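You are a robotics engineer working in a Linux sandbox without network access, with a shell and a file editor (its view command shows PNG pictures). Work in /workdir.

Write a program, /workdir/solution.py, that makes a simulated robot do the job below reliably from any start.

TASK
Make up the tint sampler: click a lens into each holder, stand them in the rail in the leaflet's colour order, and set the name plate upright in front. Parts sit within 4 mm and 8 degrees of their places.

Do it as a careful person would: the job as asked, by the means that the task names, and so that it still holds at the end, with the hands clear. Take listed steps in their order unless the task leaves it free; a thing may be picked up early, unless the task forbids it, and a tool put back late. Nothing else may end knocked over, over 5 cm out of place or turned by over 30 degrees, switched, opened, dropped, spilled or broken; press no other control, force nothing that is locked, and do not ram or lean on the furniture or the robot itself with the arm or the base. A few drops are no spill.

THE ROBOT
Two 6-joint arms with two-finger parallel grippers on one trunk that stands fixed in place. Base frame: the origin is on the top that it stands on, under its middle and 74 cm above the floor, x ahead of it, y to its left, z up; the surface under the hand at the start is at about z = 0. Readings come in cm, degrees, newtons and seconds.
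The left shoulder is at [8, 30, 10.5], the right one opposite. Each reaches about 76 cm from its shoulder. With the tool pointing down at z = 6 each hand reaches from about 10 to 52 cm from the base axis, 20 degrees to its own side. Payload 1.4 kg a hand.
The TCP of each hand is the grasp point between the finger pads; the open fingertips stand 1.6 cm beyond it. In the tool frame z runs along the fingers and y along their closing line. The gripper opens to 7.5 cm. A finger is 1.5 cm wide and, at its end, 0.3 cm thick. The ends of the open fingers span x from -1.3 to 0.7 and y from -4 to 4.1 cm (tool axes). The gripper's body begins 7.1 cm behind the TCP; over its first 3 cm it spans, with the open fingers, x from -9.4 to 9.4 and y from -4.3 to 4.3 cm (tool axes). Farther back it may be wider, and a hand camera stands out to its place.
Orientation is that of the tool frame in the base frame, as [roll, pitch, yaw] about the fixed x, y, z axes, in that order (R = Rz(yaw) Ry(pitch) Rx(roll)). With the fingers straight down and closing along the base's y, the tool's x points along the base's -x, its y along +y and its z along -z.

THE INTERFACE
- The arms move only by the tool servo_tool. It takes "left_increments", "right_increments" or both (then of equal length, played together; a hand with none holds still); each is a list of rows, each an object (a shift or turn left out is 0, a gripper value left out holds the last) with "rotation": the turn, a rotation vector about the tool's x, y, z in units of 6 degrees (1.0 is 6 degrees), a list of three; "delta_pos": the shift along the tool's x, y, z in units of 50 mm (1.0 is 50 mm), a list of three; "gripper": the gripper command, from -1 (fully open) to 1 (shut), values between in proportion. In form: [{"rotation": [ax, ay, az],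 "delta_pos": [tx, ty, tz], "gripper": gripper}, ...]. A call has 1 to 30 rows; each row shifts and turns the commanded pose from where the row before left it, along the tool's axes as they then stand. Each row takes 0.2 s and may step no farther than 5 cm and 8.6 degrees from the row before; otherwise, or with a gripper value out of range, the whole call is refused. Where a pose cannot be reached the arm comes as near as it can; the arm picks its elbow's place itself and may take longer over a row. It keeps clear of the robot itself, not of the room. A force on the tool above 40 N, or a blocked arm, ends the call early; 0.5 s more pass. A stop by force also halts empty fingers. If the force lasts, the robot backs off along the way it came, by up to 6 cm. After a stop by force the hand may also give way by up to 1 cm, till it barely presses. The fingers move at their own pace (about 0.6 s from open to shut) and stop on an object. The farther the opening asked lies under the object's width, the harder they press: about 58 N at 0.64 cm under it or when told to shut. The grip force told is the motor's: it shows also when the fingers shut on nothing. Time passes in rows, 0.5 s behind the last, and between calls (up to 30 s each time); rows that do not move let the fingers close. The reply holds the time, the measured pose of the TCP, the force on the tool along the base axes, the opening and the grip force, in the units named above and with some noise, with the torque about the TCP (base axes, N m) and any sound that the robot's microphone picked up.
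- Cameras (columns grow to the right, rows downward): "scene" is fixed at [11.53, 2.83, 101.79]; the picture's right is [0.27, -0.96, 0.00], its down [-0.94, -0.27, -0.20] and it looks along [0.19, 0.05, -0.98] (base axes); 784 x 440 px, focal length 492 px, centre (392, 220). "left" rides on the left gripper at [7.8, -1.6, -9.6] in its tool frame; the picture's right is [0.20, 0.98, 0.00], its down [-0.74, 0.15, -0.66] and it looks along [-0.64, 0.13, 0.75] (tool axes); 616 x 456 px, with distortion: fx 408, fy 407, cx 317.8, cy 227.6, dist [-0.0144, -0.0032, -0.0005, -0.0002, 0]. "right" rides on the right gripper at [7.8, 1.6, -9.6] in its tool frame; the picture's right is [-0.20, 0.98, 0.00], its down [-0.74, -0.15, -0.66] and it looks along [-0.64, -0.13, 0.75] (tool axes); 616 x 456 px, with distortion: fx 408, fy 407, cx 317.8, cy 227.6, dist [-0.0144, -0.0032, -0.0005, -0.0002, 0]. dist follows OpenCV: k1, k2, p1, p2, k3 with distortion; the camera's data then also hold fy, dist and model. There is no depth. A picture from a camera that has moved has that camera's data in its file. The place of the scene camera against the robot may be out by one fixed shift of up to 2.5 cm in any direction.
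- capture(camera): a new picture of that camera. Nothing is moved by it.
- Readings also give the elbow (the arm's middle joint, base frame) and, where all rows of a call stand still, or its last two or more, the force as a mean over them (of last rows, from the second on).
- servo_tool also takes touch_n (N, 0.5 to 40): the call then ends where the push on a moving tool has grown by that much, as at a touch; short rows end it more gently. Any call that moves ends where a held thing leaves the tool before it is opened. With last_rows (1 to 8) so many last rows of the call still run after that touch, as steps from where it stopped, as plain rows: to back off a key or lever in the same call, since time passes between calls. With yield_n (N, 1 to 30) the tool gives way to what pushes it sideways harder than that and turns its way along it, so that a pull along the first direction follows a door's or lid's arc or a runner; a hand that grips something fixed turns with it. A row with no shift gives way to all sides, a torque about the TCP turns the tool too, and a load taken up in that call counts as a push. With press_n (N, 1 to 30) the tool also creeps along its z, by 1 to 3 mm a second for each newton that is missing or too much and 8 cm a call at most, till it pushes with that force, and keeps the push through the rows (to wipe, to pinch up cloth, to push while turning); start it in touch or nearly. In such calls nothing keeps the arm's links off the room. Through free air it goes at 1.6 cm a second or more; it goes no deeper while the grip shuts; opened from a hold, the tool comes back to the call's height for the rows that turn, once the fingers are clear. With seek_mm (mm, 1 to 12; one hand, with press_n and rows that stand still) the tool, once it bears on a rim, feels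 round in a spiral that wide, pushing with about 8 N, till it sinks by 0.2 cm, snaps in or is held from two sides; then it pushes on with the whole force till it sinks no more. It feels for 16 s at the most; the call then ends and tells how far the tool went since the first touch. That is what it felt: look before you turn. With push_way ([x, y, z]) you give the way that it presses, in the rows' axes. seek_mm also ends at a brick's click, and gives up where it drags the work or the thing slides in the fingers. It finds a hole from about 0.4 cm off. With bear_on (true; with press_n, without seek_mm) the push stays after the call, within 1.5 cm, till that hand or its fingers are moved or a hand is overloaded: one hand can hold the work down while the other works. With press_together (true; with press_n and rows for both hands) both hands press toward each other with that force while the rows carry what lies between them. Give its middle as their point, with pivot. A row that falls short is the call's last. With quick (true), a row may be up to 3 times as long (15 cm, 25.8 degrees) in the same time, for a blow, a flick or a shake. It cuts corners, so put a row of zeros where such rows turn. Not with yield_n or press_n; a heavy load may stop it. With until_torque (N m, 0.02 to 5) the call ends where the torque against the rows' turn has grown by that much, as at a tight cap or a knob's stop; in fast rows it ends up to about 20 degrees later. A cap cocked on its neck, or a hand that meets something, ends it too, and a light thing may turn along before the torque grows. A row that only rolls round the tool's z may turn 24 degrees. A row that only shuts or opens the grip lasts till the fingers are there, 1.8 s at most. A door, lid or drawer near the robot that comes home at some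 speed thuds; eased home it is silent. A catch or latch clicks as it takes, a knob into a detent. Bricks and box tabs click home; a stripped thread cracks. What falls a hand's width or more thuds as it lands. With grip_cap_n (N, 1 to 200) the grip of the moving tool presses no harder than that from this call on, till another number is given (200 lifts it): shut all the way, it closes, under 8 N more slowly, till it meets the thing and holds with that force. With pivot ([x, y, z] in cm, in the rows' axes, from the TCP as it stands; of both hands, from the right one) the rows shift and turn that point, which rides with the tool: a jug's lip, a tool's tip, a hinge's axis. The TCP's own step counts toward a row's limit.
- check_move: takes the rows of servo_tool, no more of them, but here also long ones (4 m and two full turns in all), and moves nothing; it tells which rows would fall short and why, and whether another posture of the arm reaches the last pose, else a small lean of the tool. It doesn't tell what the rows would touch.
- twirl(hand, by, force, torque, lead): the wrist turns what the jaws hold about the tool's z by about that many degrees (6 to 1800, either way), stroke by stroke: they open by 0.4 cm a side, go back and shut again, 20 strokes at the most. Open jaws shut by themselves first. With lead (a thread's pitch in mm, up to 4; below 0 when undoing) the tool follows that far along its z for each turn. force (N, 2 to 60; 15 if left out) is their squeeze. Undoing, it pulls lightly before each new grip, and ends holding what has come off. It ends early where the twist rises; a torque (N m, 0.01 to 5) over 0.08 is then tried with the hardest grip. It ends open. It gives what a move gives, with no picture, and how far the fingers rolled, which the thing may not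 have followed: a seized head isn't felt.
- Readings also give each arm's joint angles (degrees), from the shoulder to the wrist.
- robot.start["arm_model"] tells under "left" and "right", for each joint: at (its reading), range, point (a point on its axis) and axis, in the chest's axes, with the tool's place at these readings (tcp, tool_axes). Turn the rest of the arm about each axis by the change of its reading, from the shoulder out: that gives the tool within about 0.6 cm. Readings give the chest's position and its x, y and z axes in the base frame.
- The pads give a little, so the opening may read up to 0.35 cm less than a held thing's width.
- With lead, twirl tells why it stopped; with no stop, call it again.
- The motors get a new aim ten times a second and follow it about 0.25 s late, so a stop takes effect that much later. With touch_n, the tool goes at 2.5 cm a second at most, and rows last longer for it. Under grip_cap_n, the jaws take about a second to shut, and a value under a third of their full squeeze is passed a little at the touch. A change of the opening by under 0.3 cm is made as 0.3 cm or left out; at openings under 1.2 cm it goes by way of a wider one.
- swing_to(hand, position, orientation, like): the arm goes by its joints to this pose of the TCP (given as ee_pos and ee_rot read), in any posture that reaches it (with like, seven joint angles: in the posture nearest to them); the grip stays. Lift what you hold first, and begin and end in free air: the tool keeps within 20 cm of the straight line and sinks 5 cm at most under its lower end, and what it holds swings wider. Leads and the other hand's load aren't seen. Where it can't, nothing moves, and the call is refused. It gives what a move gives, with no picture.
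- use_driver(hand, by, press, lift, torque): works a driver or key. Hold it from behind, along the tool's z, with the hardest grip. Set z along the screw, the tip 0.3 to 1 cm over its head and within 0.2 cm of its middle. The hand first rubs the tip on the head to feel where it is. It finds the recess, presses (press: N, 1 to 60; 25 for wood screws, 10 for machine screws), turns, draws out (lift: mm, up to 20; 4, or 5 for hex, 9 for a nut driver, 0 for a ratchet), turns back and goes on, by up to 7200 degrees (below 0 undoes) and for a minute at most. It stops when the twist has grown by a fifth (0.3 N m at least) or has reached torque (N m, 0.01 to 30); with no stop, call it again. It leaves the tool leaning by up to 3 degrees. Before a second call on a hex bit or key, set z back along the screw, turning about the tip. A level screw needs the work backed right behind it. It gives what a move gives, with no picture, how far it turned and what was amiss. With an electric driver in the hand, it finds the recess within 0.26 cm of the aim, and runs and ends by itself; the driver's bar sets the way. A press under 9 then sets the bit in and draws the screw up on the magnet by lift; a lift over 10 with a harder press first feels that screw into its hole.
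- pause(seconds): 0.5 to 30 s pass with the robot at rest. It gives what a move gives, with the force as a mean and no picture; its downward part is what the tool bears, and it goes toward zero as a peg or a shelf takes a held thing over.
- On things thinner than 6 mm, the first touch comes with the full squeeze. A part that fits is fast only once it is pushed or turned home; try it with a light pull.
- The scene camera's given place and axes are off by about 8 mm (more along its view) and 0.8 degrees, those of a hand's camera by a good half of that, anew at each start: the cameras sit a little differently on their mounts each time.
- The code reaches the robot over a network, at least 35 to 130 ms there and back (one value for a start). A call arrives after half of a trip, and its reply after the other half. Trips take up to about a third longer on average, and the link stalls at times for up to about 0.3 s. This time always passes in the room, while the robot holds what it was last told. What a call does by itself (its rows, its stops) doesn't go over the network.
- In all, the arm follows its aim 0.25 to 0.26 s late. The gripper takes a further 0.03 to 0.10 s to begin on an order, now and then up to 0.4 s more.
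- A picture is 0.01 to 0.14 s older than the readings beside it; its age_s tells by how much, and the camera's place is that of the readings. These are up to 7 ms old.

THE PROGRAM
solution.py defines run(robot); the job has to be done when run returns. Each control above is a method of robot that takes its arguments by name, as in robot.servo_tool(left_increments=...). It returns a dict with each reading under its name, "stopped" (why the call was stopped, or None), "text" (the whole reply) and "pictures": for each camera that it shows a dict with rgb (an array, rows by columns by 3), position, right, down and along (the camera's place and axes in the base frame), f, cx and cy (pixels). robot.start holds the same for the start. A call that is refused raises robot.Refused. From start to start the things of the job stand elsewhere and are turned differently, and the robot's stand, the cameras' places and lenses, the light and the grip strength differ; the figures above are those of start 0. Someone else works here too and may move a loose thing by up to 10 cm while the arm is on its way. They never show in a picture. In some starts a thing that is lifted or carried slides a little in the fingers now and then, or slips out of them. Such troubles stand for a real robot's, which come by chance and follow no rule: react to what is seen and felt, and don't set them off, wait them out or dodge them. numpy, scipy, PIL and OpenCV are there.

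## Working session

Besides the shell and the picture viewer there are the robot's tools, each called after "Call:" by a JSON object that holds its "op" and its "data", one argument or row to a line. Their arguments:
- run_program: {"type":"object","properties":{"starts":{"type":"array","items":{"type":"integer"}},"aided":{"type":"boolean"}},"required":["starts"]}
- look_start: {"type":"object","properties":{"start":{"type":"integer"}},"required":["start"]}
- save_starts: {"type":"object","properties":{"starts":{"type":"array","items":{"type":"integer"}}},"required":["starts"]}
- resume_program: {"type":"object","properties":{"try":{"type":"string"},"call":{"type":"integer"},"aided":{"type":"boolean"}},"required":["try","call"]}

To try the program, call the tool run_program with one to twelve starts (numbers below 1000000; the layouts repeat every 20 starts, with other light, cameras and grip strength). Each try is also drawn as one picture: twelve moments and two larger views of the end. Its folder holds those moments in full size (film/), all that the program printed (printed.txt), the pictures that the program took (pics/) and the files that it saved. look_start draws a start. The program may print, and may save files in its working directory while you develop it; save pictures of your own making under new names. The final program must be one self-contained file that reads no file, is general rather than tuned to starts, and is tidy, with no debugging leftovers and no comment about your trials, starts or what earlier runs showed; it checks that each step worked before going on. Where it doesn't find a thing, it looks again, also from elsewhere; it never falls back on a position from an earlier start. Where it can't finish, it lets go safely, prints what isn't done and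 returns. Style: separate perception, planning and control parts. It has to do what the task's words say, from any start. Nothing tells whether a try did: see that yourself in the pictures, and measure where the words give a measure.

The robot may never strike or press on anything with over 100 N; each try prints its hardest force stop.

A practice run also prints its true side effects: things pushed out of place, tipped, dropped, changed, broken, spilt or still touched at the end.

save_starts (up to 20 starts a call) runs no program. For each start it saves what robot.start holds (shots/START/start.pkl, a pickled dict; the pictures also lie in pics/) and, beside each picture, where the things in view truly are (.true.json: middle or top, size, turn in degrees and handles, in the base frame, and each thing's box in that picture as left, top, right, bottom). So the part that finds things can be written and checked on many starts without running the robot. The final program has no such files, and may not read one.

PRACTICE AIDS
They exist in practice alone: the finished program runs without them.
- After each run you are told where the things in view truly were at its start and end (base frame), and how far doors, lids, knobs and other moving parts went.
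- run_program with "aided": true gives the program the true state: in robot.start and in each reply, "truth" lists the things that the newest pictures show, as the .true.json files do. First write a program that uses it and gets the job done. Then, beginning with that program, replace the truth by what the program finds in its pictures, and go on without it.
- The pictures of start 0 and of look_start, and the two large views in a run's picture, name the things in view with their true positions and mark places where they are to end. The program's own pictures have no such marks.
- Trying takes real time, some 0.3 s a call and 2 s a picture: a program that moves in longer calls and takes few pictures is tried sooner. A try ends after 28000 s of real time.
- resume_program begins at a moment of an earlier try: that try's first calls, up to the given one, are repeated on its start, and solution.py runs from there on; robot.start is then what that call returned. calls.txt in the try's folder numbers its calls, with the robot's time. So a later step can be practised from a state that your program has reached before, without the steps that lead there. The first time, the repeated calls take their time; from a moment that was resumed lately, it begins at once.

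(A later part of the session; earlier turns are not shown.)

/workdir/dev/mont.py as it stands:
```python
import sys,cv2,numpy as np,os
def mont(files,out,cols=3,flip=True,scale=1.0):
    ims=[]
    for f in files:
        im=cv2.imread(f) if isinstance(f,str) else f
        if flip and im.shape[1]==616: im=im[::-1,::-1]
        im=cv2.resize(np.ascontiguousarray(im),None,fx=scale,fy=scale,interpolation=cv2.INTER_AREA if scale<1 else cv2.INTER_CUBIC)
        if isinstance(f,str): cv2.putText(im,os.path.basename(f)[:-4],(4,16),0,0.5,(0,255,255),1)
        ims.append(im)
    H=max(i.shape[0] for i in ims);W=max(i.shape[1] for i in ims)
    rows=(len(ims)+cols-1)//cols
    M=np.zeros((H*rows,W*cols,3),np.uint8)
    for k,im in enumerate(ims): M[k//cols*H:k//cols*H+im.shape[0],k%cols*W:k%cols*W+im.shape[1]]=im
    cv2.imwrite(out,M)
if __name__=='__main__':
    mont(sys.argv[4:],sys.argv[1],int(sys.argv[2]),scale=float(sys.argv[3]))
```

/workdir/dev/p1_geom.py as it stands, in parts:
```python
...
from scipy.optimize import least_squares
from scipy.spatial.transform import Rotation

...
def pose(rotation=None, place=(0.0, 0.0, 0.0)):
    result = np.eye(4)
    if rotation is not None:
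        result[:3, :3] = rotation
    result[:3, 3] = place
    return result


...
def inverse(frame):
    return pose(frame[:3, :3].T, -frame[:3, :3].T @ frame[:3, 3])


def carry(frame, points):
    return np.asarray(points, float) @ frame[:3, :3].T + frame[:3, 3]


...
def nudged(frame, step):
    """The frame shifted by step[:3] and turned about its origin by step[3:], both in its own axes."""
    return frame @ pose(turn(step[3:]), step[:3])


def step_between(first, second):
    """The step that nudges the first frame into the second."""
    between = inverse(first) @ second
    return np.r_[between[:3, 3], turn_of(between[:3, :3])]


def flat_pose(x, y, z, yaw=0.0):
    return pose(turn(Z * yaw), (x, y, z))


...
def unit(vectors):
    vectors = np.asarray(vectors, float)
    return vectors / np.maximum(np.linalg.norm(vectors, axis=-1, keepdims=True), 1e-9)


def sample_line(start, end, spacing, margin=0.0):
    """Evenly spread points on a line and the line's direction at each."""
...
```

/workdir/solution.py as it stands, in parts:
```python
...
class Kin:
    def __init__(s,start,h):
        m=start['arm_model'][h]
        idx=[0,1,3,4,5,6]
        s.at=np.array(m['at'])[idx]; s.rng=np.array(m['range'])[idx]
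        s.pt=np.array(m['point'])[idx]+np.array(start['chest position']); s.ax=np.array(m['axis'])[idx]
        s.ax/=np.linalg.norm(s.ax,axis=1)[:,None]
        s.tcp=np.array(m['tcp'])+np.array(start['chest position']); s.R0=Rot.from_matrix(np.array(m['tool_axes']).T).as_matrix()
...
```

View /workdir/dev/z.png

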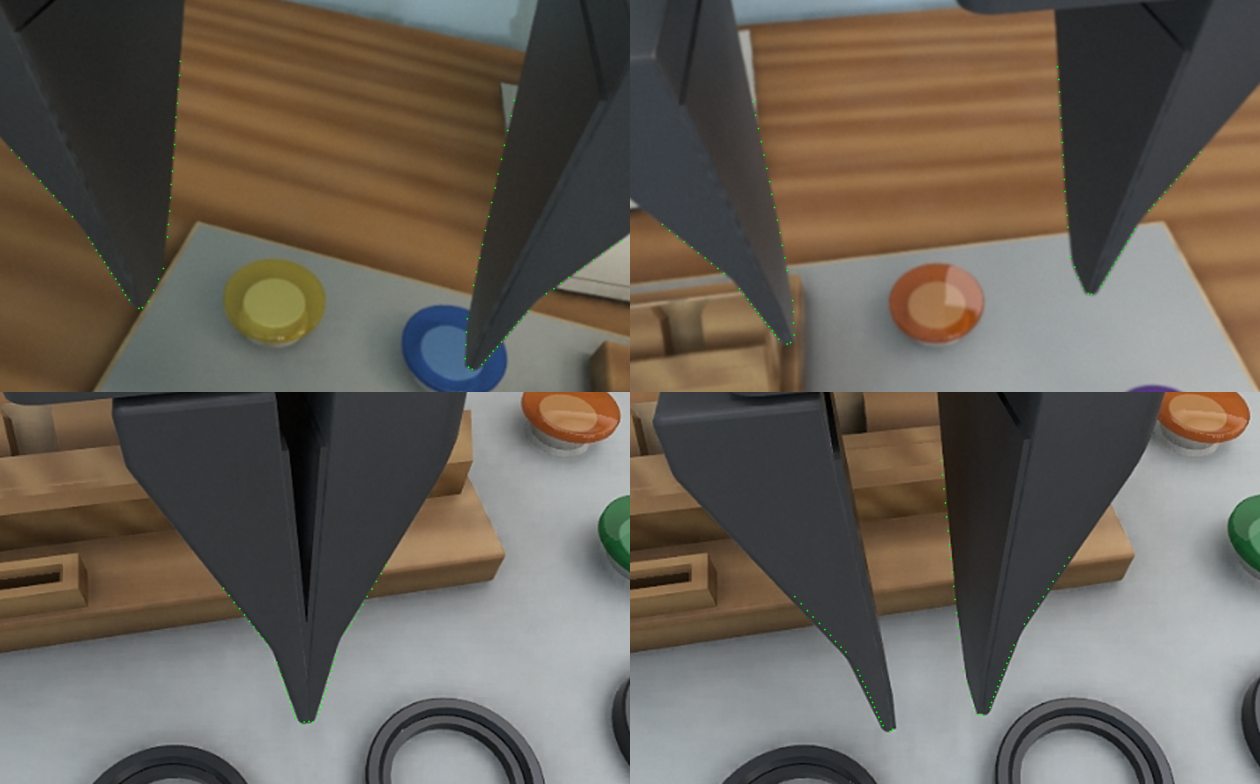

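```bash
cd /workdir/dev; cat > p2_shapes.py <<'E'


# ======================================================================================
# Shapes of the things
# ======================================================================================

BOARD_HALF = (14.5, 40.0)
BOARD_TOP = 0.9
PEDESTAL_TOP = 2.1

LENS_RADIUS = 2.1
LENS_THICKNESS = 0.4
LENS_RIM = 0.2

RING_RADIUS = 2.65
RING_HOLE = 1.85
RING_MOUTH = 2.28
RING_LEDGE = 0.4
HOLDER_THICKNESS = 0.8
HANDLE_HALF_WIDTH = 0.7
HANDLE_END = 8.0

PLATE_HALF_LENGTH = 6.0
PLATE_HALF_THICKNESS = 0.15
PLATE_HEIGHT = 3.4

# The stand, in a frame on the table under its middle: x away from the robot, y along the rail.
STAND_BEHIND_BOARD_MIDDLE = 7.5
BASE_HALF = (5.0, 21.0)
BASE_TOP = 2.4
RAIL_HALF_LENGTH = 20.35
RAIL_FRONT = -1.86
SLOT_PITCH = 5.8
SLOT_HALF_WIDTH = 0.76
SLOT_CHAMFER = 0.45
SLOT_FLOOR = 2.0
FRONT_WALL_END = 3.23
BACK_WALL_END = 5.05
BACK_WALL_FACE = 2.68
BACK_WALL_REAR = 1.86
FRONT_WALL_FACE = 3.59
FRONT_WALL_OUTSIDE = 4.22
PLATE_SLOT_X = -3.5
PLATE_BOX_HALF = (0.7, 6.6)
PLATE_MOUTH_HALF = (0.33, 6.2)
PLATE_BOX_TOP = 3.2

# The slots lean back by 45 degrees: SLOT_UP runs up a slot, SLOT_OUT out of its back wall.
SLOT_UP = unit([1.0, 0.0, 1.0])
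SLOT_OUT = unit([-1.0, 0.0, 1.0])

# A finger's outline in the tool frame, y counted outward from half the opening.
FINGER_OUTLINE = np.array([[-4.21, 0.10, -3.0], [-0.65, -0.04, 1.24], [0.59, -0.02, 1.46],
                           [0.73, 0.21, 1.40], [0.81, 0.65, -1.42], [0.87, 1.46, -3.5]])
FINGER_ROOT = np.array([[0.9, 2.75, -6.2], [0.9, 2.85, -9.0], [0.9, 0.2, -9.0], [-6.0, 0.2, -5.0]])


class Solid:
    """A convex body that hides what lies behind it."""

    def __init__(self, corners):
        self.planes = np.unique(ConvexHull(corners).equations.round(6), axis=0)

    def hides(self, eye, points, grown=-0.03):
        at_eye = self.planes[:, :3] @ eye + self.planes[:, 3] - grown
        at_point = points @ self.planes[:, :3].T + self.planes[:, 3] - grown
        with np.errstate(divide='ignore', invalid='ignore'):
            crossing = at_eye / (at_eye - at_point)
        enters = np.where((at_eye > 0) & (at_point < 0), crossing, 0.0).max(1)
        leaves = np.where((at_eye < 0) & (at_point > 0), crossing, 1.0).min(1)
        return (enters < leaves) & ~((at_eye > 0) & (at_point > 0)).any(1)


def box_corners(xs, ys, zs):
    return np.array(list(itertools.product(xs, ys, zs)), float)


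def circle(radius, count):
    angle = (np.arange(count) + 0.5) * 2 * np.pi / count
    radial = np.c_[np.cos(angle), np.sin(angle), np.zeros(count)]
    return radius * radial, np.cross(Z, radial)


def polygon(corners, spacing, margin=0.0, closed=True):
    corners = [np.asarray(corner, float) for corner in corners]
    ends = zip(corners, corners[1:] + corners[:1]) if closed else zip(corners, corners[1:])
    return joined([sample_line(start, end, spacing, margin) for start, end in ends])


def rectangle(half, z, spacing, margin=0.0, x=0.0):
    signs = ((1, -1), (1, 1), (-1, 1), (-1, -1))
    return polygon([(x + i * half[0], j * half[1], z) for i, j in signs], spacing, margin)


def joined(parts):
    return tuple(np.concatenate(column) for column in zip(*parts))


def with_contrast(lines, contrast):
    """Contrast 1: darker on the left of the line's direction, seen from above; 0: not known."""
    return lines[0], lines[1], np.full(len(lines[0]), float(contrast))


def wall_silhouette(lines, low, high, eye):
    """The outline of an upright wall: its foot where it faces the eye, else its top."""
    points, ways = lines
    facing = ((eye - points) * np.cross(ways, Z)).sum(1) > 0
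    near, far = (low, high) if eye[2] > (low + high) / 2 else (high, low)
    return points + np.where(facing, near, far)[:, None] * Z, ways


class LensShape:
    """Origin in the middle of the lens."""

    def __init__(self):
        self.rim = circle(LENS_RADIUS, 56)
        points = circle(LENS_RADIUS, 12)[0]
        self.solids = [Solid(np.r_[points + Z * LENS_THICKNESS / 2, points - Z * LENS_THICKNESS / 2])]

    def edges(self, eye):
        return with_contrast(wall_silhouette(self.rim, -LENS_RIM / 2, LENS_RIM / 2, eye), 1)


class HolderShape:
    """Origin under the middle of the ring, recess up, the handle along -x."""

    def __init__(self, filled):
        self.filled = filled
        points, ways = circle(RING_RADIUS, 64)
        free = (points[:, 0] > 0) | (np.abs(points[:, 1]) > HANDLE_HALF_WIDTH + 0.15)
        w, neck = HANDLE_HALF_WIDTH, -RING_RADIUS
        self.outer = joined([(points[free], ways[free]),
                             sample_line((neck, w, 0), (-HANDLE_END, w, 0), 0.3, 0.3),
                             sample_line((-HANDLE_END, w, 0), (-HANDLE_END, -w, 0), 0.25, 0.3),
                             sample_line((-HANDLE_END, -w, 0), (neck, -w, 0), 0.3, 0.3)])
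        points, ways = circle(RING_HOLE, 40)
        self.hole = points, -ways
        self.mouth = points * RING_MOUTH / RING_HOLE + Z * HOLDER_THICKNESS
        ring = circle(RING_RADIUS, 12)[0]
        self.solids = [Solid(box_corners((-HANDLE_END, neck), (-w, w), (0, HOLDER_THICKNESS))),
                       Solid(np.r_[ring, ring + Z * HOLDER_THICKNESS])]

    def edges(self, eye):
        points, ways = wall_silhouette(self.outer, 0.0, HOLDER_THICKNESS, eye)
        seen = ~(self.solids[0].hides(eye, points, -0.08) | self.solids[1].hides(eye, points, -0.12))
        parts = [(points[seen], ways[seen])]
        if not self.filled:
            points, ways = wall_silhouette(self.hole, 0.0, RING_LEDGE, eye)
            share = (HOLDER_THICKNESS - points[:, 2]) / (eye[2] - points[:, 2])
            at_mouth = np.linalg.norm((points + share[:, None] * (eye - points))[:, :2], axis=1)
            share = (RING_LEDGE - points[:, 2]) / (eye[2] - points[:, 2])
            at_ledge = np.linalg.norm((points + share[:, None] * (eye - points))[:, :2], axis=1)
            seen = (at_mouth < RING_MOUTH - 0.1) & (at_ledge < RING_HOLE + 0.01)
            parts.append((points[seen], ways[seen]))
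        return with_contrast(joined(parts), 1)


def in_rail(up, out, y):
    return up * SLOT_UP + out * SLOT_OUT + y * Y


def slot_y(index):
    """Slots are counted from the left, as the robot faces the stand."""
    return (3 - index) * SLOT_PITCH


class StandShape:
    """The stand with the board that it is fixed to."""

    def __init__(self):
        end = RAIL_HALF_LENGTH
        shoulder = np.array([RAIL_FRONT, 0, FRONT_WALL_OUTSIDE / SLOT_OUT[2] + RAIL_FRONT])
        front = [np.array([RAIL_FRONT, 0, BASE_TOP]), shoulder, in_rail(FRONT_WALL_END, FRONT_WALL_OUTSIDE, 0),
                 in_rail(FRONT_WALL_END, FRONT_WALL_FACE + 0.2, 0)]
        back = [in_rail(BACK_WALL_END, BACK_WALL_FACE, 0), in_rail(BACK_WALL_END, BACK_WALL_REAR, 0)]
        back.append(np.array([back[1][0], 0, BASE_TOP]))
        feet = [np.array([x, 0, BASE_TOP]) for x in (front[3][0], -1.3)]
        self.solids = [Solid(box_corners((-BASE_HALF[0], BASE_HALF[0]), (-BASE_HALF[1], BASE_HALF[1]),
                                         (BOARD_TOP, BASE_TOP))),
                       Solid(box_corners(PLATE_SLOT_X + np.array([-1, 1]) * PLATE_BOX_HALF[0],
                                         (-PLATE_BOX_HALF[1], PLATE_BOX_HALF[1]), (BASE_TOP, PLATE_BOX_TOP))),
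                       Solid([p + s * end * Y for p in front + feet[:1] for s in (-1, 1)]),
                       Solid([p + s * end * Y for p in back + feet[1:] for s in (-1, 1)])]
        lines = [sample_line(p - end * Y, p + end * Y, 0.8, 0.3) for p in front[:3] + back[:2]]
        for side in (-1, 1):
            lines.append(polygon([p + side * end * Y for p in front[:3]], 0.3, 0.15, closed=False))
            lines.append(polygon([p + side * end * Y for p in back], 0.3, 0.15, closed=False))
        borders = [end] + [slot_y(i) + s * SLOT_HALF_WIDTH for i in range(7) for s in (1, -1)] + [-end]
        for left, right in zip(borders[::2], borders[1::2]):
            side = [(SLOT_FLOOR, left), (BACK_WALL_END - SLOT_CHAMFER, left), (BACK_WALL_END, left - SLOT_CHAMFER),
                    (BACK_WALL_END, right + SLOT_CHAMFER), (BACK_WALL_END - SLOT_CHAMFER, right), (SLOT_FLOOR, right)]
            self.solids.append(Solid([in_rail(up, out, y) for up, y in side
                                      for out in (BACK_WALL_FACE, FRONT_WALL_FACE)]))
            face = [in_rail(up, FRONT_WALL_FACE, y) for up, y in side]
            lines += [polygon(face[:3], 0.25, 0.08, closed=False), sample_line(face[2], face[3], 0.7, 0.2),
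                      polygon(face[3:], 0.25, 0.08, closed=False)]
        lines += [rectangle(PLATE_BOX_HALF, PLATE_BOX_TOP, 0.4, 0.15, PLATE_SLOT_X),
                  rectangle(PLATE_MOUTH_HALF, PLATE_BOX_TOP, 0.4, 0.1, PLATE_SLOT_X)]
        points, ways = rectangle(BOARD_HALF, BOARD_TOP, 1.0, 0.5, -STAND_BEHIND_BOARD_MIDDLE)
        self.fixed_lines = joined([with_contrast(joined(lines), 0), with_contrast((points, -ways), 1)])
        self.base = rectangle(BASE_HALF, 0.0, 0.6, 0.3)

    def edges(self, eye):
        base = with_contrast(wall_silhouette(self.base, BOARD_TOP, BASE_TOP, eye), 1)
        points, ways, contrast = joined([self.fixed_lines, base])
        seen = ~np.any([solid.hides(eye, points) for solid in self.solids], axis=0)
        return points[seen], ways[seen], contrast[seen]


class FingersShape:
    """Both fingers at one opening, in the tool frame."""

    def __init__(self, gap):
        self.gap = gap
        self.solids = []

    def corners(self, side, outline=FINGER_OUTLINE):
        return (outline + Y * self.gap / 2) * [1, side, 1]

    def edges(self, eye):
        parts = []
        for side in (1, -1):
            corners = self.corners(side)
            inner_face_seen = self.gap > 1.0 and side * eye[1] < self.gap / 2 - 0.7
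            for i in range(0 if inner_face_seen else 2, len(corners) - 1):
                points, ways = sample_line(corners[i], corners[i + 1], 0.12 if i == 2 else 0.25, 0.06)
                parts.append((points, side * ways))
        return with_contrast(joined(parts), 1)
E
sed -i 's/^from scipy.spatial.transform/from scipy.spatial import ConvexHull\nfrom scipy.spatial.transform/' p1_geom.py
cat > p3_view.py <<'E'


# ======================================================================================
# Perception: fitting shapes to pictures
# ======================================================================================

EDGE_NOISE_PX = 1.0
LEAST_EDGE_STRENGTH = 3.0


def stated_camera_pose(picture):
    axes = np.array([picture['right'], picture['down'], picture['along']]).T
    return pose(Rotation.from_matrix(axes).as_matrix(), picture['position'])


class View:
    """One picture of a hand camera."""

    def __init__(self, picture):
        self.rgb = np.asarray(picture['rgb'])
        self.height, self.width = self.rgb.shape[:2]
        self.focal = np.array([picture['f'], picture.get('fy', picture['f'])], float)
        self.centre = np.array([picture['cx'], picture['cy']], float)
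        self.distortion = np.array(picture.get('dist', np.zeros(5)), float)
        self.smooth = cv2.GaussianBlur(self.rgb.astype(np.float32), (0, 0), 0.6)
        self.paleness = np.log(self.smooth.min(2) + 15.0)
        self.blocked = np.zeros((self.height, self.width), np.uint8)

    def project(self, points):
        """Pixels of points given in the camera's frame; far outside the picture for points beside it."""
        depth = points[..., 2]
        x, y = (points[..., i] / np.maximum(depth, 1e-3) for i in (0, 1))
        square = np.minimum(x * x + y * y, 2.0)
        k1, k2, p1, p2, k3 = self.distortion
        scale = 1 + square * (k1 + square * (k2 + square * k3))
        xc, yc = np.clip(x, -1.5, 1.5), np.clip(y, -1.5, 1.5)
        bent = np.stack([x * scale + 2 * p1 * xc * yc + p2 * (square + 2 * xc * xc),
                         y * scale + 2 * p2 * xc * yc + p1 * (square + 2 * yc * yc)], -1)
        return np.where(depth[..., None] > 0.5, np.clip(bent, -20, 20), -20.0) * self.focal + self.centre

    def shows(self, pixels, margin=3):
        column, row = np.round(pixels[..., 0]).astype(int), np.round(pixels[..., 1]).astype(int)
        inside = (column >= margin) & (row >= margin) & (column < self.width - margin) & (row < self.height - margin)
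        return inside & (self.blocked[np.where(inside, row, 0), np.where(inside, column, 0)] == 0)

    def block(self, points, margin=4):
        """Hide the convex hull of points in the camera's frame."""
        hull = cv2.convexHull(np.round(self.project(points)).astype(np.int32))
        cv2.fillConvexPoly(self.blocked, hull, 1)
        cv2.polylines(self.blocked, [hull], True, 1, 2 * margin)

    @staticmethod
    def sample(image, pixels):
        grid = np.asarray(pixels, np.float32).reshape(len(pixels), -1, 2)
        values = cv2.remap(image, grid[..., 0], grid[..., 1], cv2.INTER_LINEAR, borderMode=cv2.BORDER_REPLICATE)
        return values.reshape(np.shape(pixels)[:-1] + image.shape[2:])

    def pixels_and_normals(self, points, ways):
        pixels = self.project(points)
        along = unit(self.project(points + 0.01 * ways) - pixels)
        return pixels, np.c_[-along[:, 1], along[:, 0]]

    def find_edges(self, pixels, normals, contrast, reach):
        """How far along each normal the likeliest edge lies, and its strength."""
        steps = np.arange(-reach - 1, reach + 1.01, 0.5)
        line = pixels[:, None] + steps[None, :, None] * normals[:, None]
        sideways = np.c_[normals[:, 1], -normals[:, 0]][:, None]
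        profile = np.mean([self.sample(self.smooth, line + side * sideways) for side in (-1.2, 0, 1.2)], axis=0)
        slope = np.sqrt(((profile[:, 2:] - profile[:, :-2]) ** 2).mean(2))
        palest = profile.min(2)
        slope[(palest[:, 2:] - palest[:, :-2]) * contrast[:, None] < 0] = 0
        middle = slope[:, 1:-1]
        is_peak = (middle >= slope[:, 2:]) & (middle >= slope[:, :-2])
        nearness = np.exp(-0.5 * (steps[2:-2] / (0.7 * reach)) ** 2)
        merit = is_peak * np.minimum(middle, 16 + 0.2 * middle) * nearness
        best, each = merit.argmax(1), np.arange(len(pixels))
        before, peak, after = slope[each, best], slope[each, best + 1], slope[each, best + 2]
        offset = steps[best + 2] + 0.25 * (before - after) / np.minimum(before - 2 * peak + after, -1e-6)
        found = merit.max(1) > 0
        return np.where(found, offset, 0.0), np.where(found, peak, 0.0)


class Body:
    """A shape at a pose.  Its slack tells how far it may be off along and about its own axes."""

    def __init__(self, shape, frame, slack=(0, 0, 0, 0, 0, 0)):
        self.shape = shape
        self.frame = frame
        self.slack = np.array(slack, float)
        self.seen = 0
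        self.support = 0.0


def visible_edges(view, camera, body, bodies):
    """The edge points of a body, in its own frame, that the camera should see."""
    to_body = inverse(body.frame) @ camera
    points, ways, contrast = body.shape.edges(to_body[:3, 3])
    seen = view.shows(view.project(carry(inverse(to_body), points)))
    points, ways, contrast = points[seen], ways[seen], contrast[seen]
    seen = np.ones(len(points), bool)
    for other in bodies:
        if other is not body and len(points):
            to_other = inverse(other.frame)
            eye, there = carry(to_other, camera[:3, 3]), carry(to_other @ body.frame, points)
            for solid in other.shape.solids:
                seen &= ~solid.hides(eye, there, 0.08)
    return points[seen], ways[seen], contrast[seen]


def coarse_shift(view, camera, bodies, reach, hiders=(), rolls=(0.0,)):
    """The turn of the camera, up to reach pixels, that lays the bodies' outlines best on the picture."""
    lines = []
    for body in bodies:
        points, ways, contrast = visible_edges(view, camera, body, list(bodies) + list(hiders))
        to_camera = inverse(camera) @ body.frame
        lines.append((carry(to_camera, points[contrast != 0]), ways[contrast != 0] @ to_camera[:3, :3].T))
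    points, ways = joined(lines)
    if len(points) < 8:
        return np.zeros(6)
    step = max(1.5, reach / 14)
    paleness = cv2.GaussianBlur(view.paleness, (0, 0), 0.7 * step)
    grid = np.arange(-reach, reach + 0.1, step) / view.focal[0]
    turns = np.array(list(itertools.product(grid, grid, np.radians(rolls))))
    normals = view.pixels_and_normals(points, ways)[1]
    pixels = view.project(np.einsum('pi,kij->kpj', points, Rotation.from_rotvec(turns).as_matrix()))
    rise = view.sample(paleness, pixels + 1.2 * step * normals) - view.sample(paleness, pixels - 1.2 * step * normals)
    merit = (np.clip(rise, -0.2, 0.45) * view.shows(pixels)).sum(1)
    merit *= 1 - 0.15 * (turns[:, :2] ** 2).sum(1) / grid[-1] ** 2
    return np.r_[0, 0, 0, np.degrees(turns[merit.argmax()])]


def fit_bodies(view, camera, certainty, bodies, reaches=(8, 5, 3, 2), hiders=(), start=None):
    """Move the camera and the bodies that have slack until the bodies' edges lie on the picture's.

    certainty is the information matrix of the camera's pose, or None for a camera that is known.
    Returns the camera's pose and the information that the picture gave about it.
    """
    loose = [np.flatnonzero(body.slack) for body in bodies]
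    columns = np.cumsum([6] + [len(axes) for axes in loose])
    prior = np.diag(np.concatenate([np.zeros(6)] + [b.slack[axes] ** -2.0 for b, axes in zip(bodies, loose)]))
    prior[:6, :6] = 1e9 * np.eye(6) if certainty is None else certainty
    expected_camera, expected = camera, [body.frame for body in bodies]
    camera = camera if start is None else start
    gained = np.zeros_like(prior)
    for reach in reaches:
        matches = [match_edges(view, camera, body, list(bodies) + list(hiders), reach) for body in bodies]
        for _ in range(4):
            gained, pull = np.zeros_like(prior), np.zeros(len(prior))
            for i, (body, (points, targets, normals)) in enumerate(zip(bodies, matches)):
                misfit, by_camera, by_body = edge_misfit(view, camera, body, points, targets, normals)
                weight = 1 / (1 + (misfit / (0.3 * reach)) ** 2) ** 2 / EDGE_NOISE_PX ** 2
                where = np.r_[0:6, columns[i]:columns[i + 1]]
                slope = np.c_[by_camera, by_body[:, loose[i]]]
                gained[np.ix_(where, where)] += slope.T @ (weight[:, None] * slope)
                pull[where] += slope.T @ (weight * misfit)
                body.support = np.sum(np.abs(misfit) < 1.0) / max(body.seen, 1)
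            drift = np.concatenate([step_between(expected_camera, camera)] + [
                step_between(frame, body.frame)[axes] for frame, body, axes in zip(expected, bodies, loose)])
            change = -np.linalg.solve(gained + prior, pull + prior @ drift)
            camera = nudged(camera, change[:6])
            for i, body in enumerate(bodies):
                step = np.zeros(6)
                step[loose[i]] = change[columns[i]:columns[i + 1]]
                body.frame = nudged(body.frame, step)
    rest = (gained + prior)[6:, 6:]
    return camera, gained[:6, :6] - gained[:6, 6:] @ np.linalg.solve(rest, gained[6:, :6])


def match_edges(view, camera, body, bodies, reach):
    points, ways, contrast = visible_edges(view, camera, body, bodies)
    body.seen = len(points)
    if not len(points):
        return points, np.zeros((0, 2)), np.zeros((0, 2))
    to_camera = inverse(camera) @ body.frame
    pixels, normals = view.pixels_and_normals(carry(to_camera, points), ways @ to_camera[:3, :3].T)
    offset, strength = view.find_edges(pixels, normals, contrast, reach)
    targets = pixels + offset[:, None] * normals
    found = (strength > LEAST_EDGE_STRENGTH) & view.shows(targets)
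    return points[found], targets[found], normals[found]


def edge_misfit(view, camera, body, points, targets, normals):
    """Distances in pixels from the edges found, and their slopes by a nudge of the camera and of the body."""
    to_camera = inverse(camera) @ body.frame
    seen = carry(to_camera, points)
    misfit = ((view.project(seen) - targets) * normals).sum(1)
    scaled = normals * view.focal / seen[:, 2:]
    slope = np.c_[scaled, -(scaled * seen[:, :2]).sum(1) / seen[:, 2]]
    own_slope = slope @ to_camera[:3, :3]
    by_camera = -np.c_[slope, np.radians(np.cross(seen, slope))]
    return misfit, by_camera, np.c_[own_slope, np.radians(np.cross(points, own_slope))]


def block_fingers(view, mount, gap):
    fingers, to_camera = FingersShape(gap), inverse(mount)
    for side in (1, -1):
        view.block(carry(to_camera, fingers.corners(side)[:5]))
        upper = np.r_[FINGER_OUTLINE[[0, 4, 5]], [[0.6, 0.0, -1.42]], FINGER_ROOT]
        view.block(carry(to_camera, fingers.corners(side, upper)))
    view.block(carry(to_camera, box_corners((-3.0, 1.9), (-4.3, 4.3), (-8.0, -6.7))))


def fit_mount(pictures, mount):
    """The camera's true pose on the tool, from pictures of the fingers at known openings."""
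    certainty = np.diag(np.array([0.4, 0.4, 0.7, 0.4, 0.4, 0.4]) ** -2.0)
    for i, (picture, gap) in enumerate(pictures):
        view, fingers = View(picture), Body(FingersShape(gap), np.eye(4))
        start = None
        if i == 0:
            tilt = np.radians(coarse_shift(view, mount, [fingers], 45)[3:])
            start = nudged(mount, np.r_[np.cross(tilt, carry(inverse(mount), np.zeros(3))), 0, 0, 0])
        reaches = (14, 10, 7, 4, 2) if i == 0 else (5, 3, 2)
        mount, gained = fit_bodies(view, mount, certainty, [fingers], reaches, start=start)
        certainty = certainty + gained
    return mount
E
cat > dbg.py <<'E'
import cv2,numpy as np
def overlay(S,view,camera,bodies,hiders=(),scale=1.5,mask=True):
    im=view.rgb[:,:,::-1].copy()
    if mask: 
        c,_=cv2.findContours(view.blocked,cv2.RETR_EXTERNAL,cv2.CHAIN_APPROX_NONE); cv2.drawContours(im,c,-1,(255,128,0),1)
    im=cv2.resize(im,None,fx=scale,fy=scale,interpolation=cv2.INTER_CUBIC)
    for b in bodies:
        pts,ways,con=S.visible_edges(view,camera,b,list(bodies)+list(hiders))
        if not len(pts): continue
        T=S.inverse(camera)@b.frame
        uv,n=view.pixels_and_normals(S.carry(T,pts),ways@T[:3,:3].T)
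        d,w=view.find_edges(uv,n,con,2)
        for u,ok in zip(uv,(abs(d)<1)&(w>3)): cv2.circle(im,tuple(np.round(((u+0.5)*scale-0.5)*8).astype(int)),8,(0,255,0) if ok else (0,0,255),-1,cv2.LINE_8,3)
    return np.ascontiguousarray(im[::-1,::-1])
E
cat > mk.sh <<'E'
#!/bin/bash
# builds core.py from the parts; with an argument also ../solution.py = core + that experiment
cd /workdir/dev; cat p[0-9]_*.py > core.py
if [ -n "$1" ]; then cat core.py $1 > ../solution.py; fi
E
chmod +x mk.sh; ./mk.sh
cat > d1.py <<'E'
import core as S
from core import *
import pickle,re,dbg,sys
from mont import mont
np.set_printoptions(precision=2,suppress=True,linewidth=200)
def tool_pose(r,h): return pose(Rotation.from_euler('xyz',r[h+'_ee_rot'],degrees=True).as_matrix(),r[h+'_ee_pos'])
HY=[25.1,17,8.3,0,-8.3,-17,-25.1]; HA=[3,-4,2,0,-3,4,-2]
def world(cx,c,off=2.68):
    B=[Body(StandShape(),flat_pose(cx+7.5,c,0))]
    hs=HolderShape(False); ls=LensShape()
    for y,a in zip(HY,HA): B.append(Body(hs,flat_pose(cx-7.3,c+y,BOARD_TOP,a)@flat_pose(off,0,0)))
    for x,y in [(10,34.5),(10,27),(2.5,27),(2.5,34.5),(10,-27),(2.5,-27),(2.5,-34.5)]: B.append(Body(ls,flat_pose(cx+x,c+y,2.3)))
    return B
if __name__=='__main__':
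  out=[];ims=[]
  for s,cx in ((13,36),(15,31)):
    st,log=pickle.load(open(f'../runs/006_start{s}/log.pkl','rb'))
    for h in ('right','left'):
        L=[r for r in log if r['hand']==h]
        M0=inverse(tool_pose(st,h))@stated_camera_pose(st['pictures'][h])
        M=fit_mount([(L[-1]['pictures'][h],7.5),(L[-2]['pictures'][h],0),(L[3]['pictures'][h],7.5)],M0)
        print(s,h,'mount',step_between(M0,M))
        for i,r in enumerate(L[:-5]):
            v=View(r['pictures'][h]); block_fingers(v,M,7.5)
            T=stated_camera_pose(r['pictures'][h])@inverse(M0); C=T@M; B=world(cx,-3)
            C1=nudged(C,coarse_shift(v,C,B,60,rolls=(-4,-2,0,2,4)))
            C2,info=fit_bodies(v,C,np.diag(np.array([1,1,1,4,4,4.])**-2),B,(14,12,9,6,4,3,2),start=C1)
            sup=sum(b.seen*b.support for b in B)/sum(b.seen for b in B)
            out.append(dict(s=s,h=h,i=i,cx=cx,T=T,M=M,C=C2,info=info,pic=r['pictures'][h],sup=sup,cmd=r['cmd']))
            if i in(2,9,36) and s==15: ims.append(dbg.overlay(S,v,C2,B,scale=1.0))
        print([round(float(o['sup']),2) for o in out[-37:]])
  pickle.dump(out,open('d1.pkl','wb')); mont(ims,'z.png',3,flip=False)
E
time python3 d1.py
```

```text
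13 right mount [ 0.76 -0.23  0.04  0.02  0.24  0.1 ]
[0.7, 0.8, 0.63, 0.74, 0.44, 0.68, 0.74, 0.76, 0.33, 0.67, 0.7, 0.78, 0.7, 0.79, 0.71, 0.77, 0.81, 0.75, 0.61, 0.7, 0.68, 0.59, 0.67, 0.62, 0.63, 0.63, 0.62, 0.61, 0.63, 0.66, 0.65, 0.63, 0.65, 0.67, 0.64, 0.66, 0.64]
13 left mount [ 0.5   0.08  0.44  0.01  0.16 -0.18]
[0.71, 0.75, 0.63, 0.68, 0.65, 0.66, 0.67, 0.75, 0.77, 0.78, 0.62, 0.74, 0.64, 0.82, 0.75, 0.84, 0.65, 0.65, 0.6, 0.73, 0.57, 0.78, 0.64, 0.64, 0.6, 0.6, 0.6, 0.59, 0.62, 0.63, 0.62, 0.6, 0.62, 0.6, 0.6, 0.63, 0.66]
15 right mount [ 0.55 -0.07  0.03 -0.03  0.14  0.11]
[0.6, 0.65, 0.65, 0.79, 0.76, 0.68, 0.65, 0.74, 0.82, 0.84, 0.79, 0.67, 0.69, 0.65, 0.75, 0.8, 0.77, 0.75, 0.78, 0.74, 0.58, 0.79, 0.69, 0.66, 0.65, 0.65, 0.64, 0.64, 0.64, 0.65, 0.65, 0.65, 0.64, 0.71, 0.69, 0.65, 0.69]
15 left mount [ 1.02  0.3  -0.01 -0.05  0.19 -0.03]
[0.65, 0.64, 0.65, 0.66, 0.7, 0.53, 0.65, 0.72, 0.71, 0.6, 0.86, 0.66, 0.6, 0.63, 0.72, 0.67, 0.43, 0.65, 0.73, 0.36, 0.66, 0.64, 0.65, 0.59, 0.57, 0.55, 0.56, 0.58, 0.58, 0.59, 0.58, 0.56, 0.58, 0.57, 0.59, 0.61, 0.59]
real	1m58.055s
user	1m45.520s
sys	0m14.727s
```

View /workdir/dev/z.png

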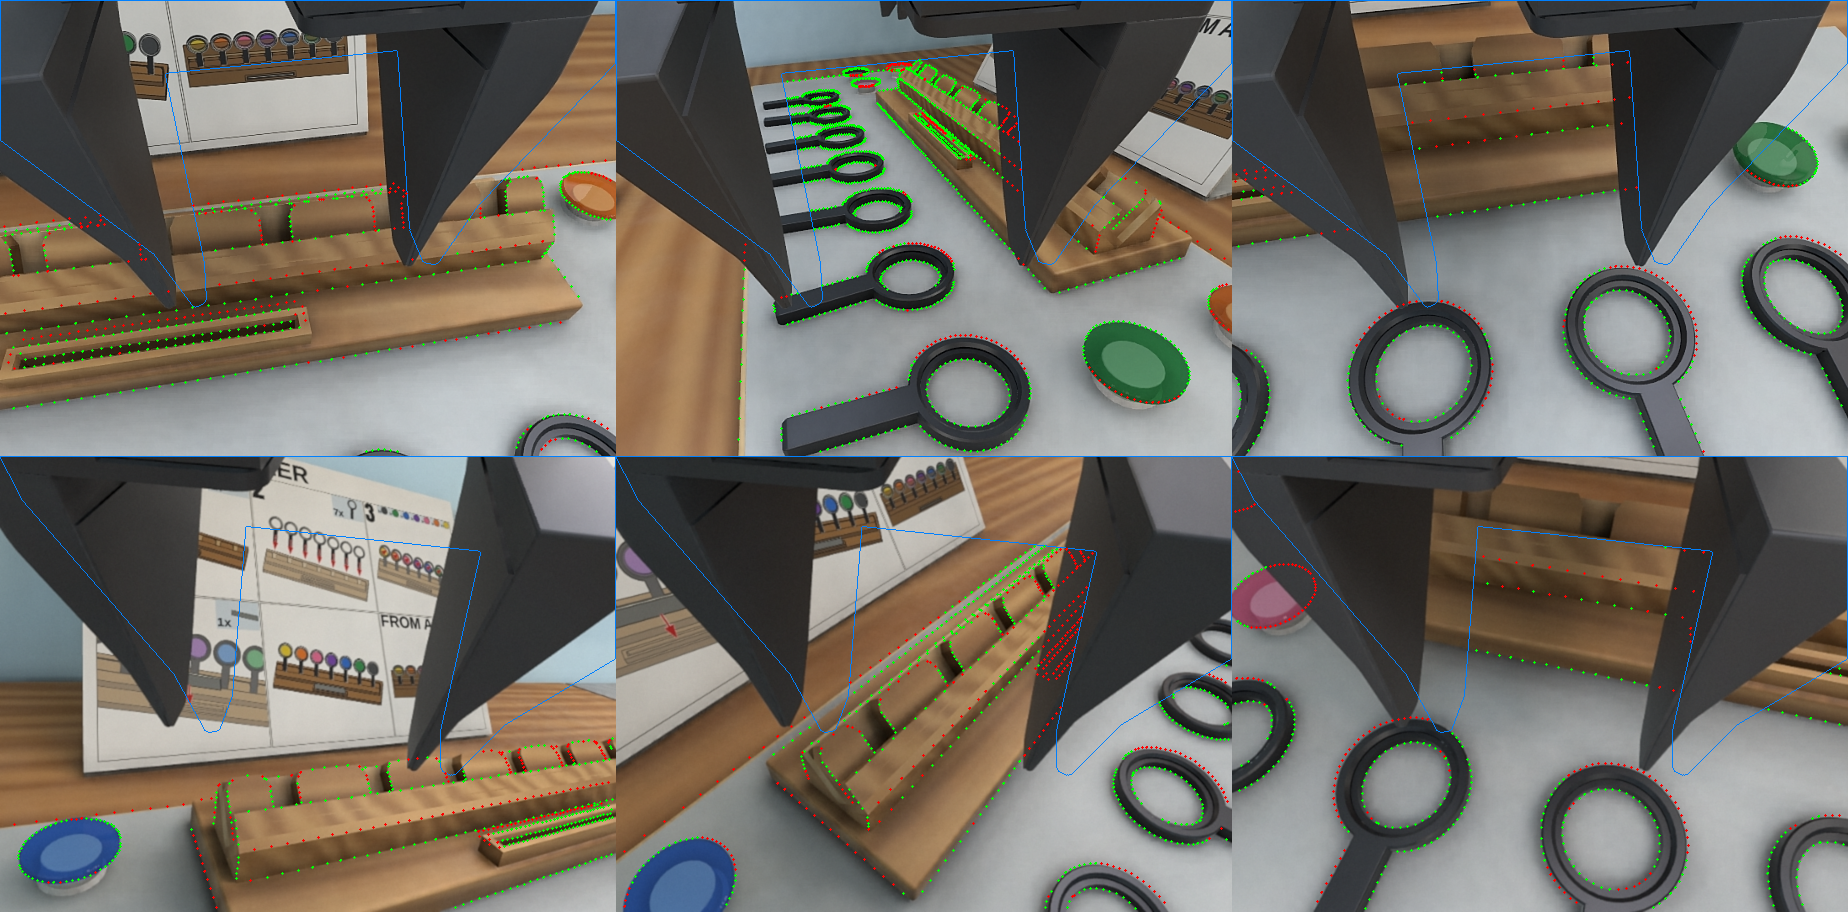

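```bash
cd /workdir/dev; python3 - <<'E'
import re
s=open('p2_shapes.py').read()
s=s.replace("parts.append((points, side * ways))","parts.append((points, -side * ways))")
s=s.replace("HANDLE_END = 8.0\n","HANDLE_END = 8.0\nRING_BEVEL = 0.08\n")
s=s.replace("wall_silhouette(self.outer, 0.0, HOLDER_THICKNESS, eye)","wall_silhouette(self.outer, FOOT_BEVEL, HOLDER_THICKNESS - RING_BEVEL, eye)")
s=s.replace("RING_BEVEL = 0.08\n","RING_BEVEL = 0.08\nFOOT_BEVEL = 0.03\n")
s=s.replace("wall_silhouette(self.base, BOARD_TOP, BASE_TOP, eye)","wall_silhouette(self.base, BOARD_TOP + BASE_FOOT, BASE_TOP - BASE_BEVEL, eye)")
s=s.replace("BASE_TOP = 2.4\n","BASE_TOP = 2.4\nBASE_BEVEL = 0.1\nBASE_FOOT = 0.03\n")
s=s.replace("rectangle(BOARD_HALF, BOARD_TOP, 1.0","rectangle(BOARD_FACE_HALF, BOARD_TOP, 1.0").replace("BOARD_TOP = 0.9\n","BOARD_FACE_HALF = (14.4, 39.9)\nBOARD_TOP = 0.9\n")
s=s.replace("solid.hides(eye, points) for solid in self.solids","solid.hides(eye, points, -0.12 if i == 0 else -0.03) for i, solid in enumerate(self.solids)")
open('p2_shapes.py','w').write(s)
s=open('p3_view.py').read()
s=s.replace("box_corners((-3.0, 1.9), (-4.3, 4.3), (-8.0, -6.7))","box_corners((-3.0, 1.3), (-4.3, 4.3), (-8.0, -7.0))")
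s=s.replace("""    seen = view.shows(view.project(carry(inverse(to_body), points)))
""","""    pixels = view.project(carry(inverse(to_body), points))
    travelled = np.cumsum(np.minimum(np.linalg.norm(np.diff(pixels, axis=0, prepend=-99), axis=1), EDGE_SPACING_PX))
    seen = view.shows(pixels) & (np.diff(travelled // EDGE_SPACING_PX, prepend=-1) > 0)
""").replace("EDGE_NOISE_PX = 1.0\n","EDGE_NOISE_PX = 1.0\nEDGE_SPACING_PX = 4.0\n")
s=s.replace("""        if other is not body and len(points):
            to_other = inverse(other.frame)
""","""        if other is not body and len(points) and np.linalg.norm(step_between(body.frame, other.frame)[:3]) < 14:
            to_other = inverse(other.frame)
""") if False else s
open('p3_view.py','w').write(s)
E
./mk.sh
cat > d2.py <<'E'
import core as S, d1
from core import *
import pickle,dbg,sys
from mont import mont
np.set_printoptions(precision=2,suppress=True,linewidth=200)
D=pickle.load(open('d1.pkl','rb'))
D=[d for d in D if d['sup']>0.5 and (d['i']<23 or d['i']==36)]
Ms={}
for s in (13,15):
    st,log=pickle.load(open(f'../runs/006_start{s}/log.pkl','rb'))
    for h in ('right','left'):
        L=[r for r in log if r['hand']==h]
        M0=inverse(d1.tool_pose(st,h))@stated_camera_pose(st['pictures'][h])
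        Ms[s,h]=fit_mount([(L[-1]['pictures'][h],7.5),(L[-2]['pictures'][h],0),(L[3]['pictures'][h],7.5)],M0); print(step_between(M0,Ms[s,h]))
for d in D: d['v']=View(d['pic']); block_fingers(d['v'],Ms[d['s'],d['h']],7.5)
names=['LENS_RADIUS','LENS_RIM','RING_RADIUS','RING_HOLE','RING_LEDGE','RING_BEVEL','FOOT_BEVEL','HANDLE_HALF_WIDTH','HANDLE_END',('BOARD_FACE_HALF',0),('BOARD_FACE_HALF',1),('BASE_HALF',0),('BASE_HALF',1),'BASE_TOP','BASE_BEVEL','BASE_FOOT','RAIL_HALF_LENGTH','RAIL_FRONT','SLOT_PITCH','SLOT_HALF_WIDTH','SLOT_CHAMFER','FRONT_WALL_END','BACK_WALL_END','BACK_WALL_FACE','BACK_WALL_REAR','FRONT_WALL_FACE','FRONT_WALL_OUTSIDE','PLATE_SLOT_X',('PLATE_BOX_HALF',0),('PLATE_BOX_HALF',1),('PLATE_MOUTH_HALF',0),('PLATE_MOUTH_HALF',1),'PLATE_BOX_TOP','OFF']
S.OFF=2.68
def get(n): return getattr(S,n) if isinstance(n,str) else getattr(S,n[0])[n[1]]
def put(n,v):
    if isinstance(n,str): setattr(S,n,v)
    else: t=list(getattr(S,n[0])); t[n[1]]=v; setattr(S,n[0],tuple(t))
for n in names: put(n,get(n)+1.234e-3)
for reach in (6,5,4,3,2,2):
    W={cx:d1.world(cx,-3,S.OFF) for cx in (31,36)}; WP=[]
    for n in names:
        v=get(n); put(n,v+1e-5); WP.append(d1.world(0,-3,S.OFF)); put(n,v)
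    H=np.eye(len(names))/0.3**2; g=np.zeros(len(names)); sups=[]
    for d in D:
        B=W[d['cx']]; v=d['v']
        d['C'],_=fit_bodies(v,d['C'],np.eye(6)*0.1,B,(reach,))
        J=[];r=[]
        for bi,b in enumerate(B):
            pts,tg,nr=match_edges(v,d['C'],b,B,reach)
            if not len(pts): continue
            mis,bc,bb=edge_misfit(v,d['C'],b,pts,tg,nr)
            eye=carry(inverse(b.frame),d['C'][:3,3]); all0=b.shape.edges(eye)[0]
            idx=np.abs(pts[:,None]-all0[None]).sum(2).argmin(1); Jd=np.zeros((len(pts),len(names)))
            for k,n in enumerate(names):
                if n=='OFF': Jd[:,k]=bb[:,0]*(1<=bi<=7); continue
                if (bi==0)!=(k>=9): continue
                a=WP[k][bi].shape.edges(eye)[0]
                if len(a)==len(all0):
                    dd=(a-all0)[idx]/1e-5; dd[np.abs(dd)>50]=0; Jd[:,k]=(dd*bb[:,:3]).sum(1)
            J.append(np.c_[bc,Jd]); r.append(mis)
        J=np.vstack(J); r=np.concatenate(r); w=1/(1+(r/(0.3*reach))**2)**2
        A=J.T@(w[:,None]*J); b_=J.T@(w*r); A[:6,:6]+=np.eye(6)*0.1
        K=A[6:,:6]@np.linalg.inv(A[:6,:6]); H+=A[6:,6:]-K@A[:6,6:]; g+=b_[6:]-K@b_[:6]
        sups.append(sum(b.seen*b.support for b in B)/sum(b.seen for b in B))
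    dx=-np.linalg.solve(H,g)
    for n,e in zip(names,dx): put(n,get(n)+e)
    print(reach,np.mean(sups),flush=True)
print({str(n):round(float(get(n)),3) for n in names})
W={cx:d1.world(cx,-3,S.OFF) for cx in (31,36)}
mont([dbg.overlay(S,d['v'],d['C'],W[d['cx']],scale=1.5) for d in (D[47],D[-1])],'z.png',2,flip=False)
E
time python3 d2.py
```

```text
[ 0.03 -0.03 -0.68  0.27  0.38  0.02]
[-0.49  0.34  0.15 -0.05 -0.27  0.05]
[-0.26  0.09  0.09 -0.16  0.11  0.22]
[-0.15  0.2   0.44 -0.11 -0.3  -0.13]
6 0.8246890957625056
5 0.8817279517179414
4 0.8918258938392948
3 0.8994137845982756
2 0.9001643228780452
2 0.9005534657741646
{'LENS_RADIUS': 2.111, 'LENS_RIM': 0.201, 'RING_RADIUS': 2.632, 'RING_HOLE': 1.859, 'RING_LEDGE': 0.401, 'RING_BEVEL': 0.081, 'FOOT_BEVEL': 0.031, 'HANDLE_HALF_WIDTH': 0.707, 'HANDLE_END': 7.969, "('BOARD_FACE_HALF', 0)": 14.294, "('BOARD_FACE_HALF', 1)": 39.834, "('BASE_HALF', 0)": 4.941, "('BASE_HALF', 1)": 20.983, 'BASE_TOP': 2.481, 'BASE_BEVEL': 0.101, 'BASE_FOOT': 0.031, 'RAIL_HALF_LENGTH': 20.31, 'RAIL_FRONT': -1.889, 'SLOT_PITCH': 5.803, 'SLOT_HALF_WIDTH': 0.733, 'SLOT_CHAMFER': 0.379, 'FRONT_WALL_END': 3.273, 'BACK_WALL_END': 5.072, 'BACK_WALL_FACE': 2.78, 'BACK_WALL_REAR': 1.963, 'FRONT_WALL_FACE': 3.617, 'FRONT_WALL_OUTSIDE': 4.231, 'PLATE_SLOT_X': -3.388, "('PLATE_BOX_HALF', 0)": 0.708, "('PLATE_BOX_HALF', 1)": 6.588, "('PLATE_MOUTH_HALF', 0)": 0.341, "('PLATE_MOUTH_HALF', 1)": 6.211, 'PLATE_BOX_TOP': 3.195, 'OFF': 2.715}
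real	1m39.495s
user	1m54.618s
sys	0m1.131s
```

```bash
cd /workdir/dev; python3 - <<'E'
s=open('d2.py').read()
s=s.replace("                a=WP[k][bi].shape.edges(eye)[0]\n","                v0=get(n); put(n,v0+1e-5); a=WP[k][bi].shape.edges(eye)[0]; put(n,v0)\n")
s=s.replace("for reach in (6,5,4,3,2,2):","for reach in (6,5,4,3,2,2,2):")
open('d2.py','w').write(s)
E
export OMP_NUM_THREADS=1 OPENBLAS_NUM_THREADS=1; time python3 d2.py | tail -2
```

```text
2 0.9018004419704804
{'LENS_RADIUS': 2.086, 'LENS_RIM': 0.292, 'RING_RADIUS': 2.637, 'RING_HOLE': 1.867, 'RING_LEDGE': 0.458, 'RING_BEVEL': 0.095, 'FOOT_BEVEL': 0.032, 'HANDLE_HALF_WIDTH': 0.711, 'HANDLE_END': 7.966, "('BOARD_FACE_HALF', 0)": 14.318, "('BOARD_FACE_HALF', 1)": 39.832, "('BASE_HALF', 0)": 4.951, "('BASE_HALF', 1)": 20.975, 'BASE_TOP': 2.493, 'BASE_BEVEL': 0.073, 'BASE_FOOT': 0.055, 'RAIL_HALF_LENGTH': 20.311, 'RAIL_FRONT': -1.893, 'SLOT_PITCH': 5.803, 'SLOT_HALF_WIDTH': 0.733, 'SLOT_CHAMFER': 0.379, 'FRONT_WALL_END': 3.277, 'BACK_WALL_END': 5.077, 'BACK_WALL_FACE': 2.792, 'BACK_WALL_REAR': 1.971, 'FRONT_WALL_FACE': 3.627, 'FRONT_WALL_OUTSIDE': 4.242, 'PLATE_SLOT_X': -3.393, "('PLATE_BOX_HALF', 0)": 0.713, "('PLATE_BOX_HALF', 1)": 6.588, "('PLATE_MOUTH_HALF', 0)": 0.341, "('PLATE_MOUTH_HALF', 1)": 6.206, 'PLATE_BOX_TOP': 3.21, 'OFF': 2.715}
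real	1m19.696s
user	1m19.033s
sys	0m0.636s
```

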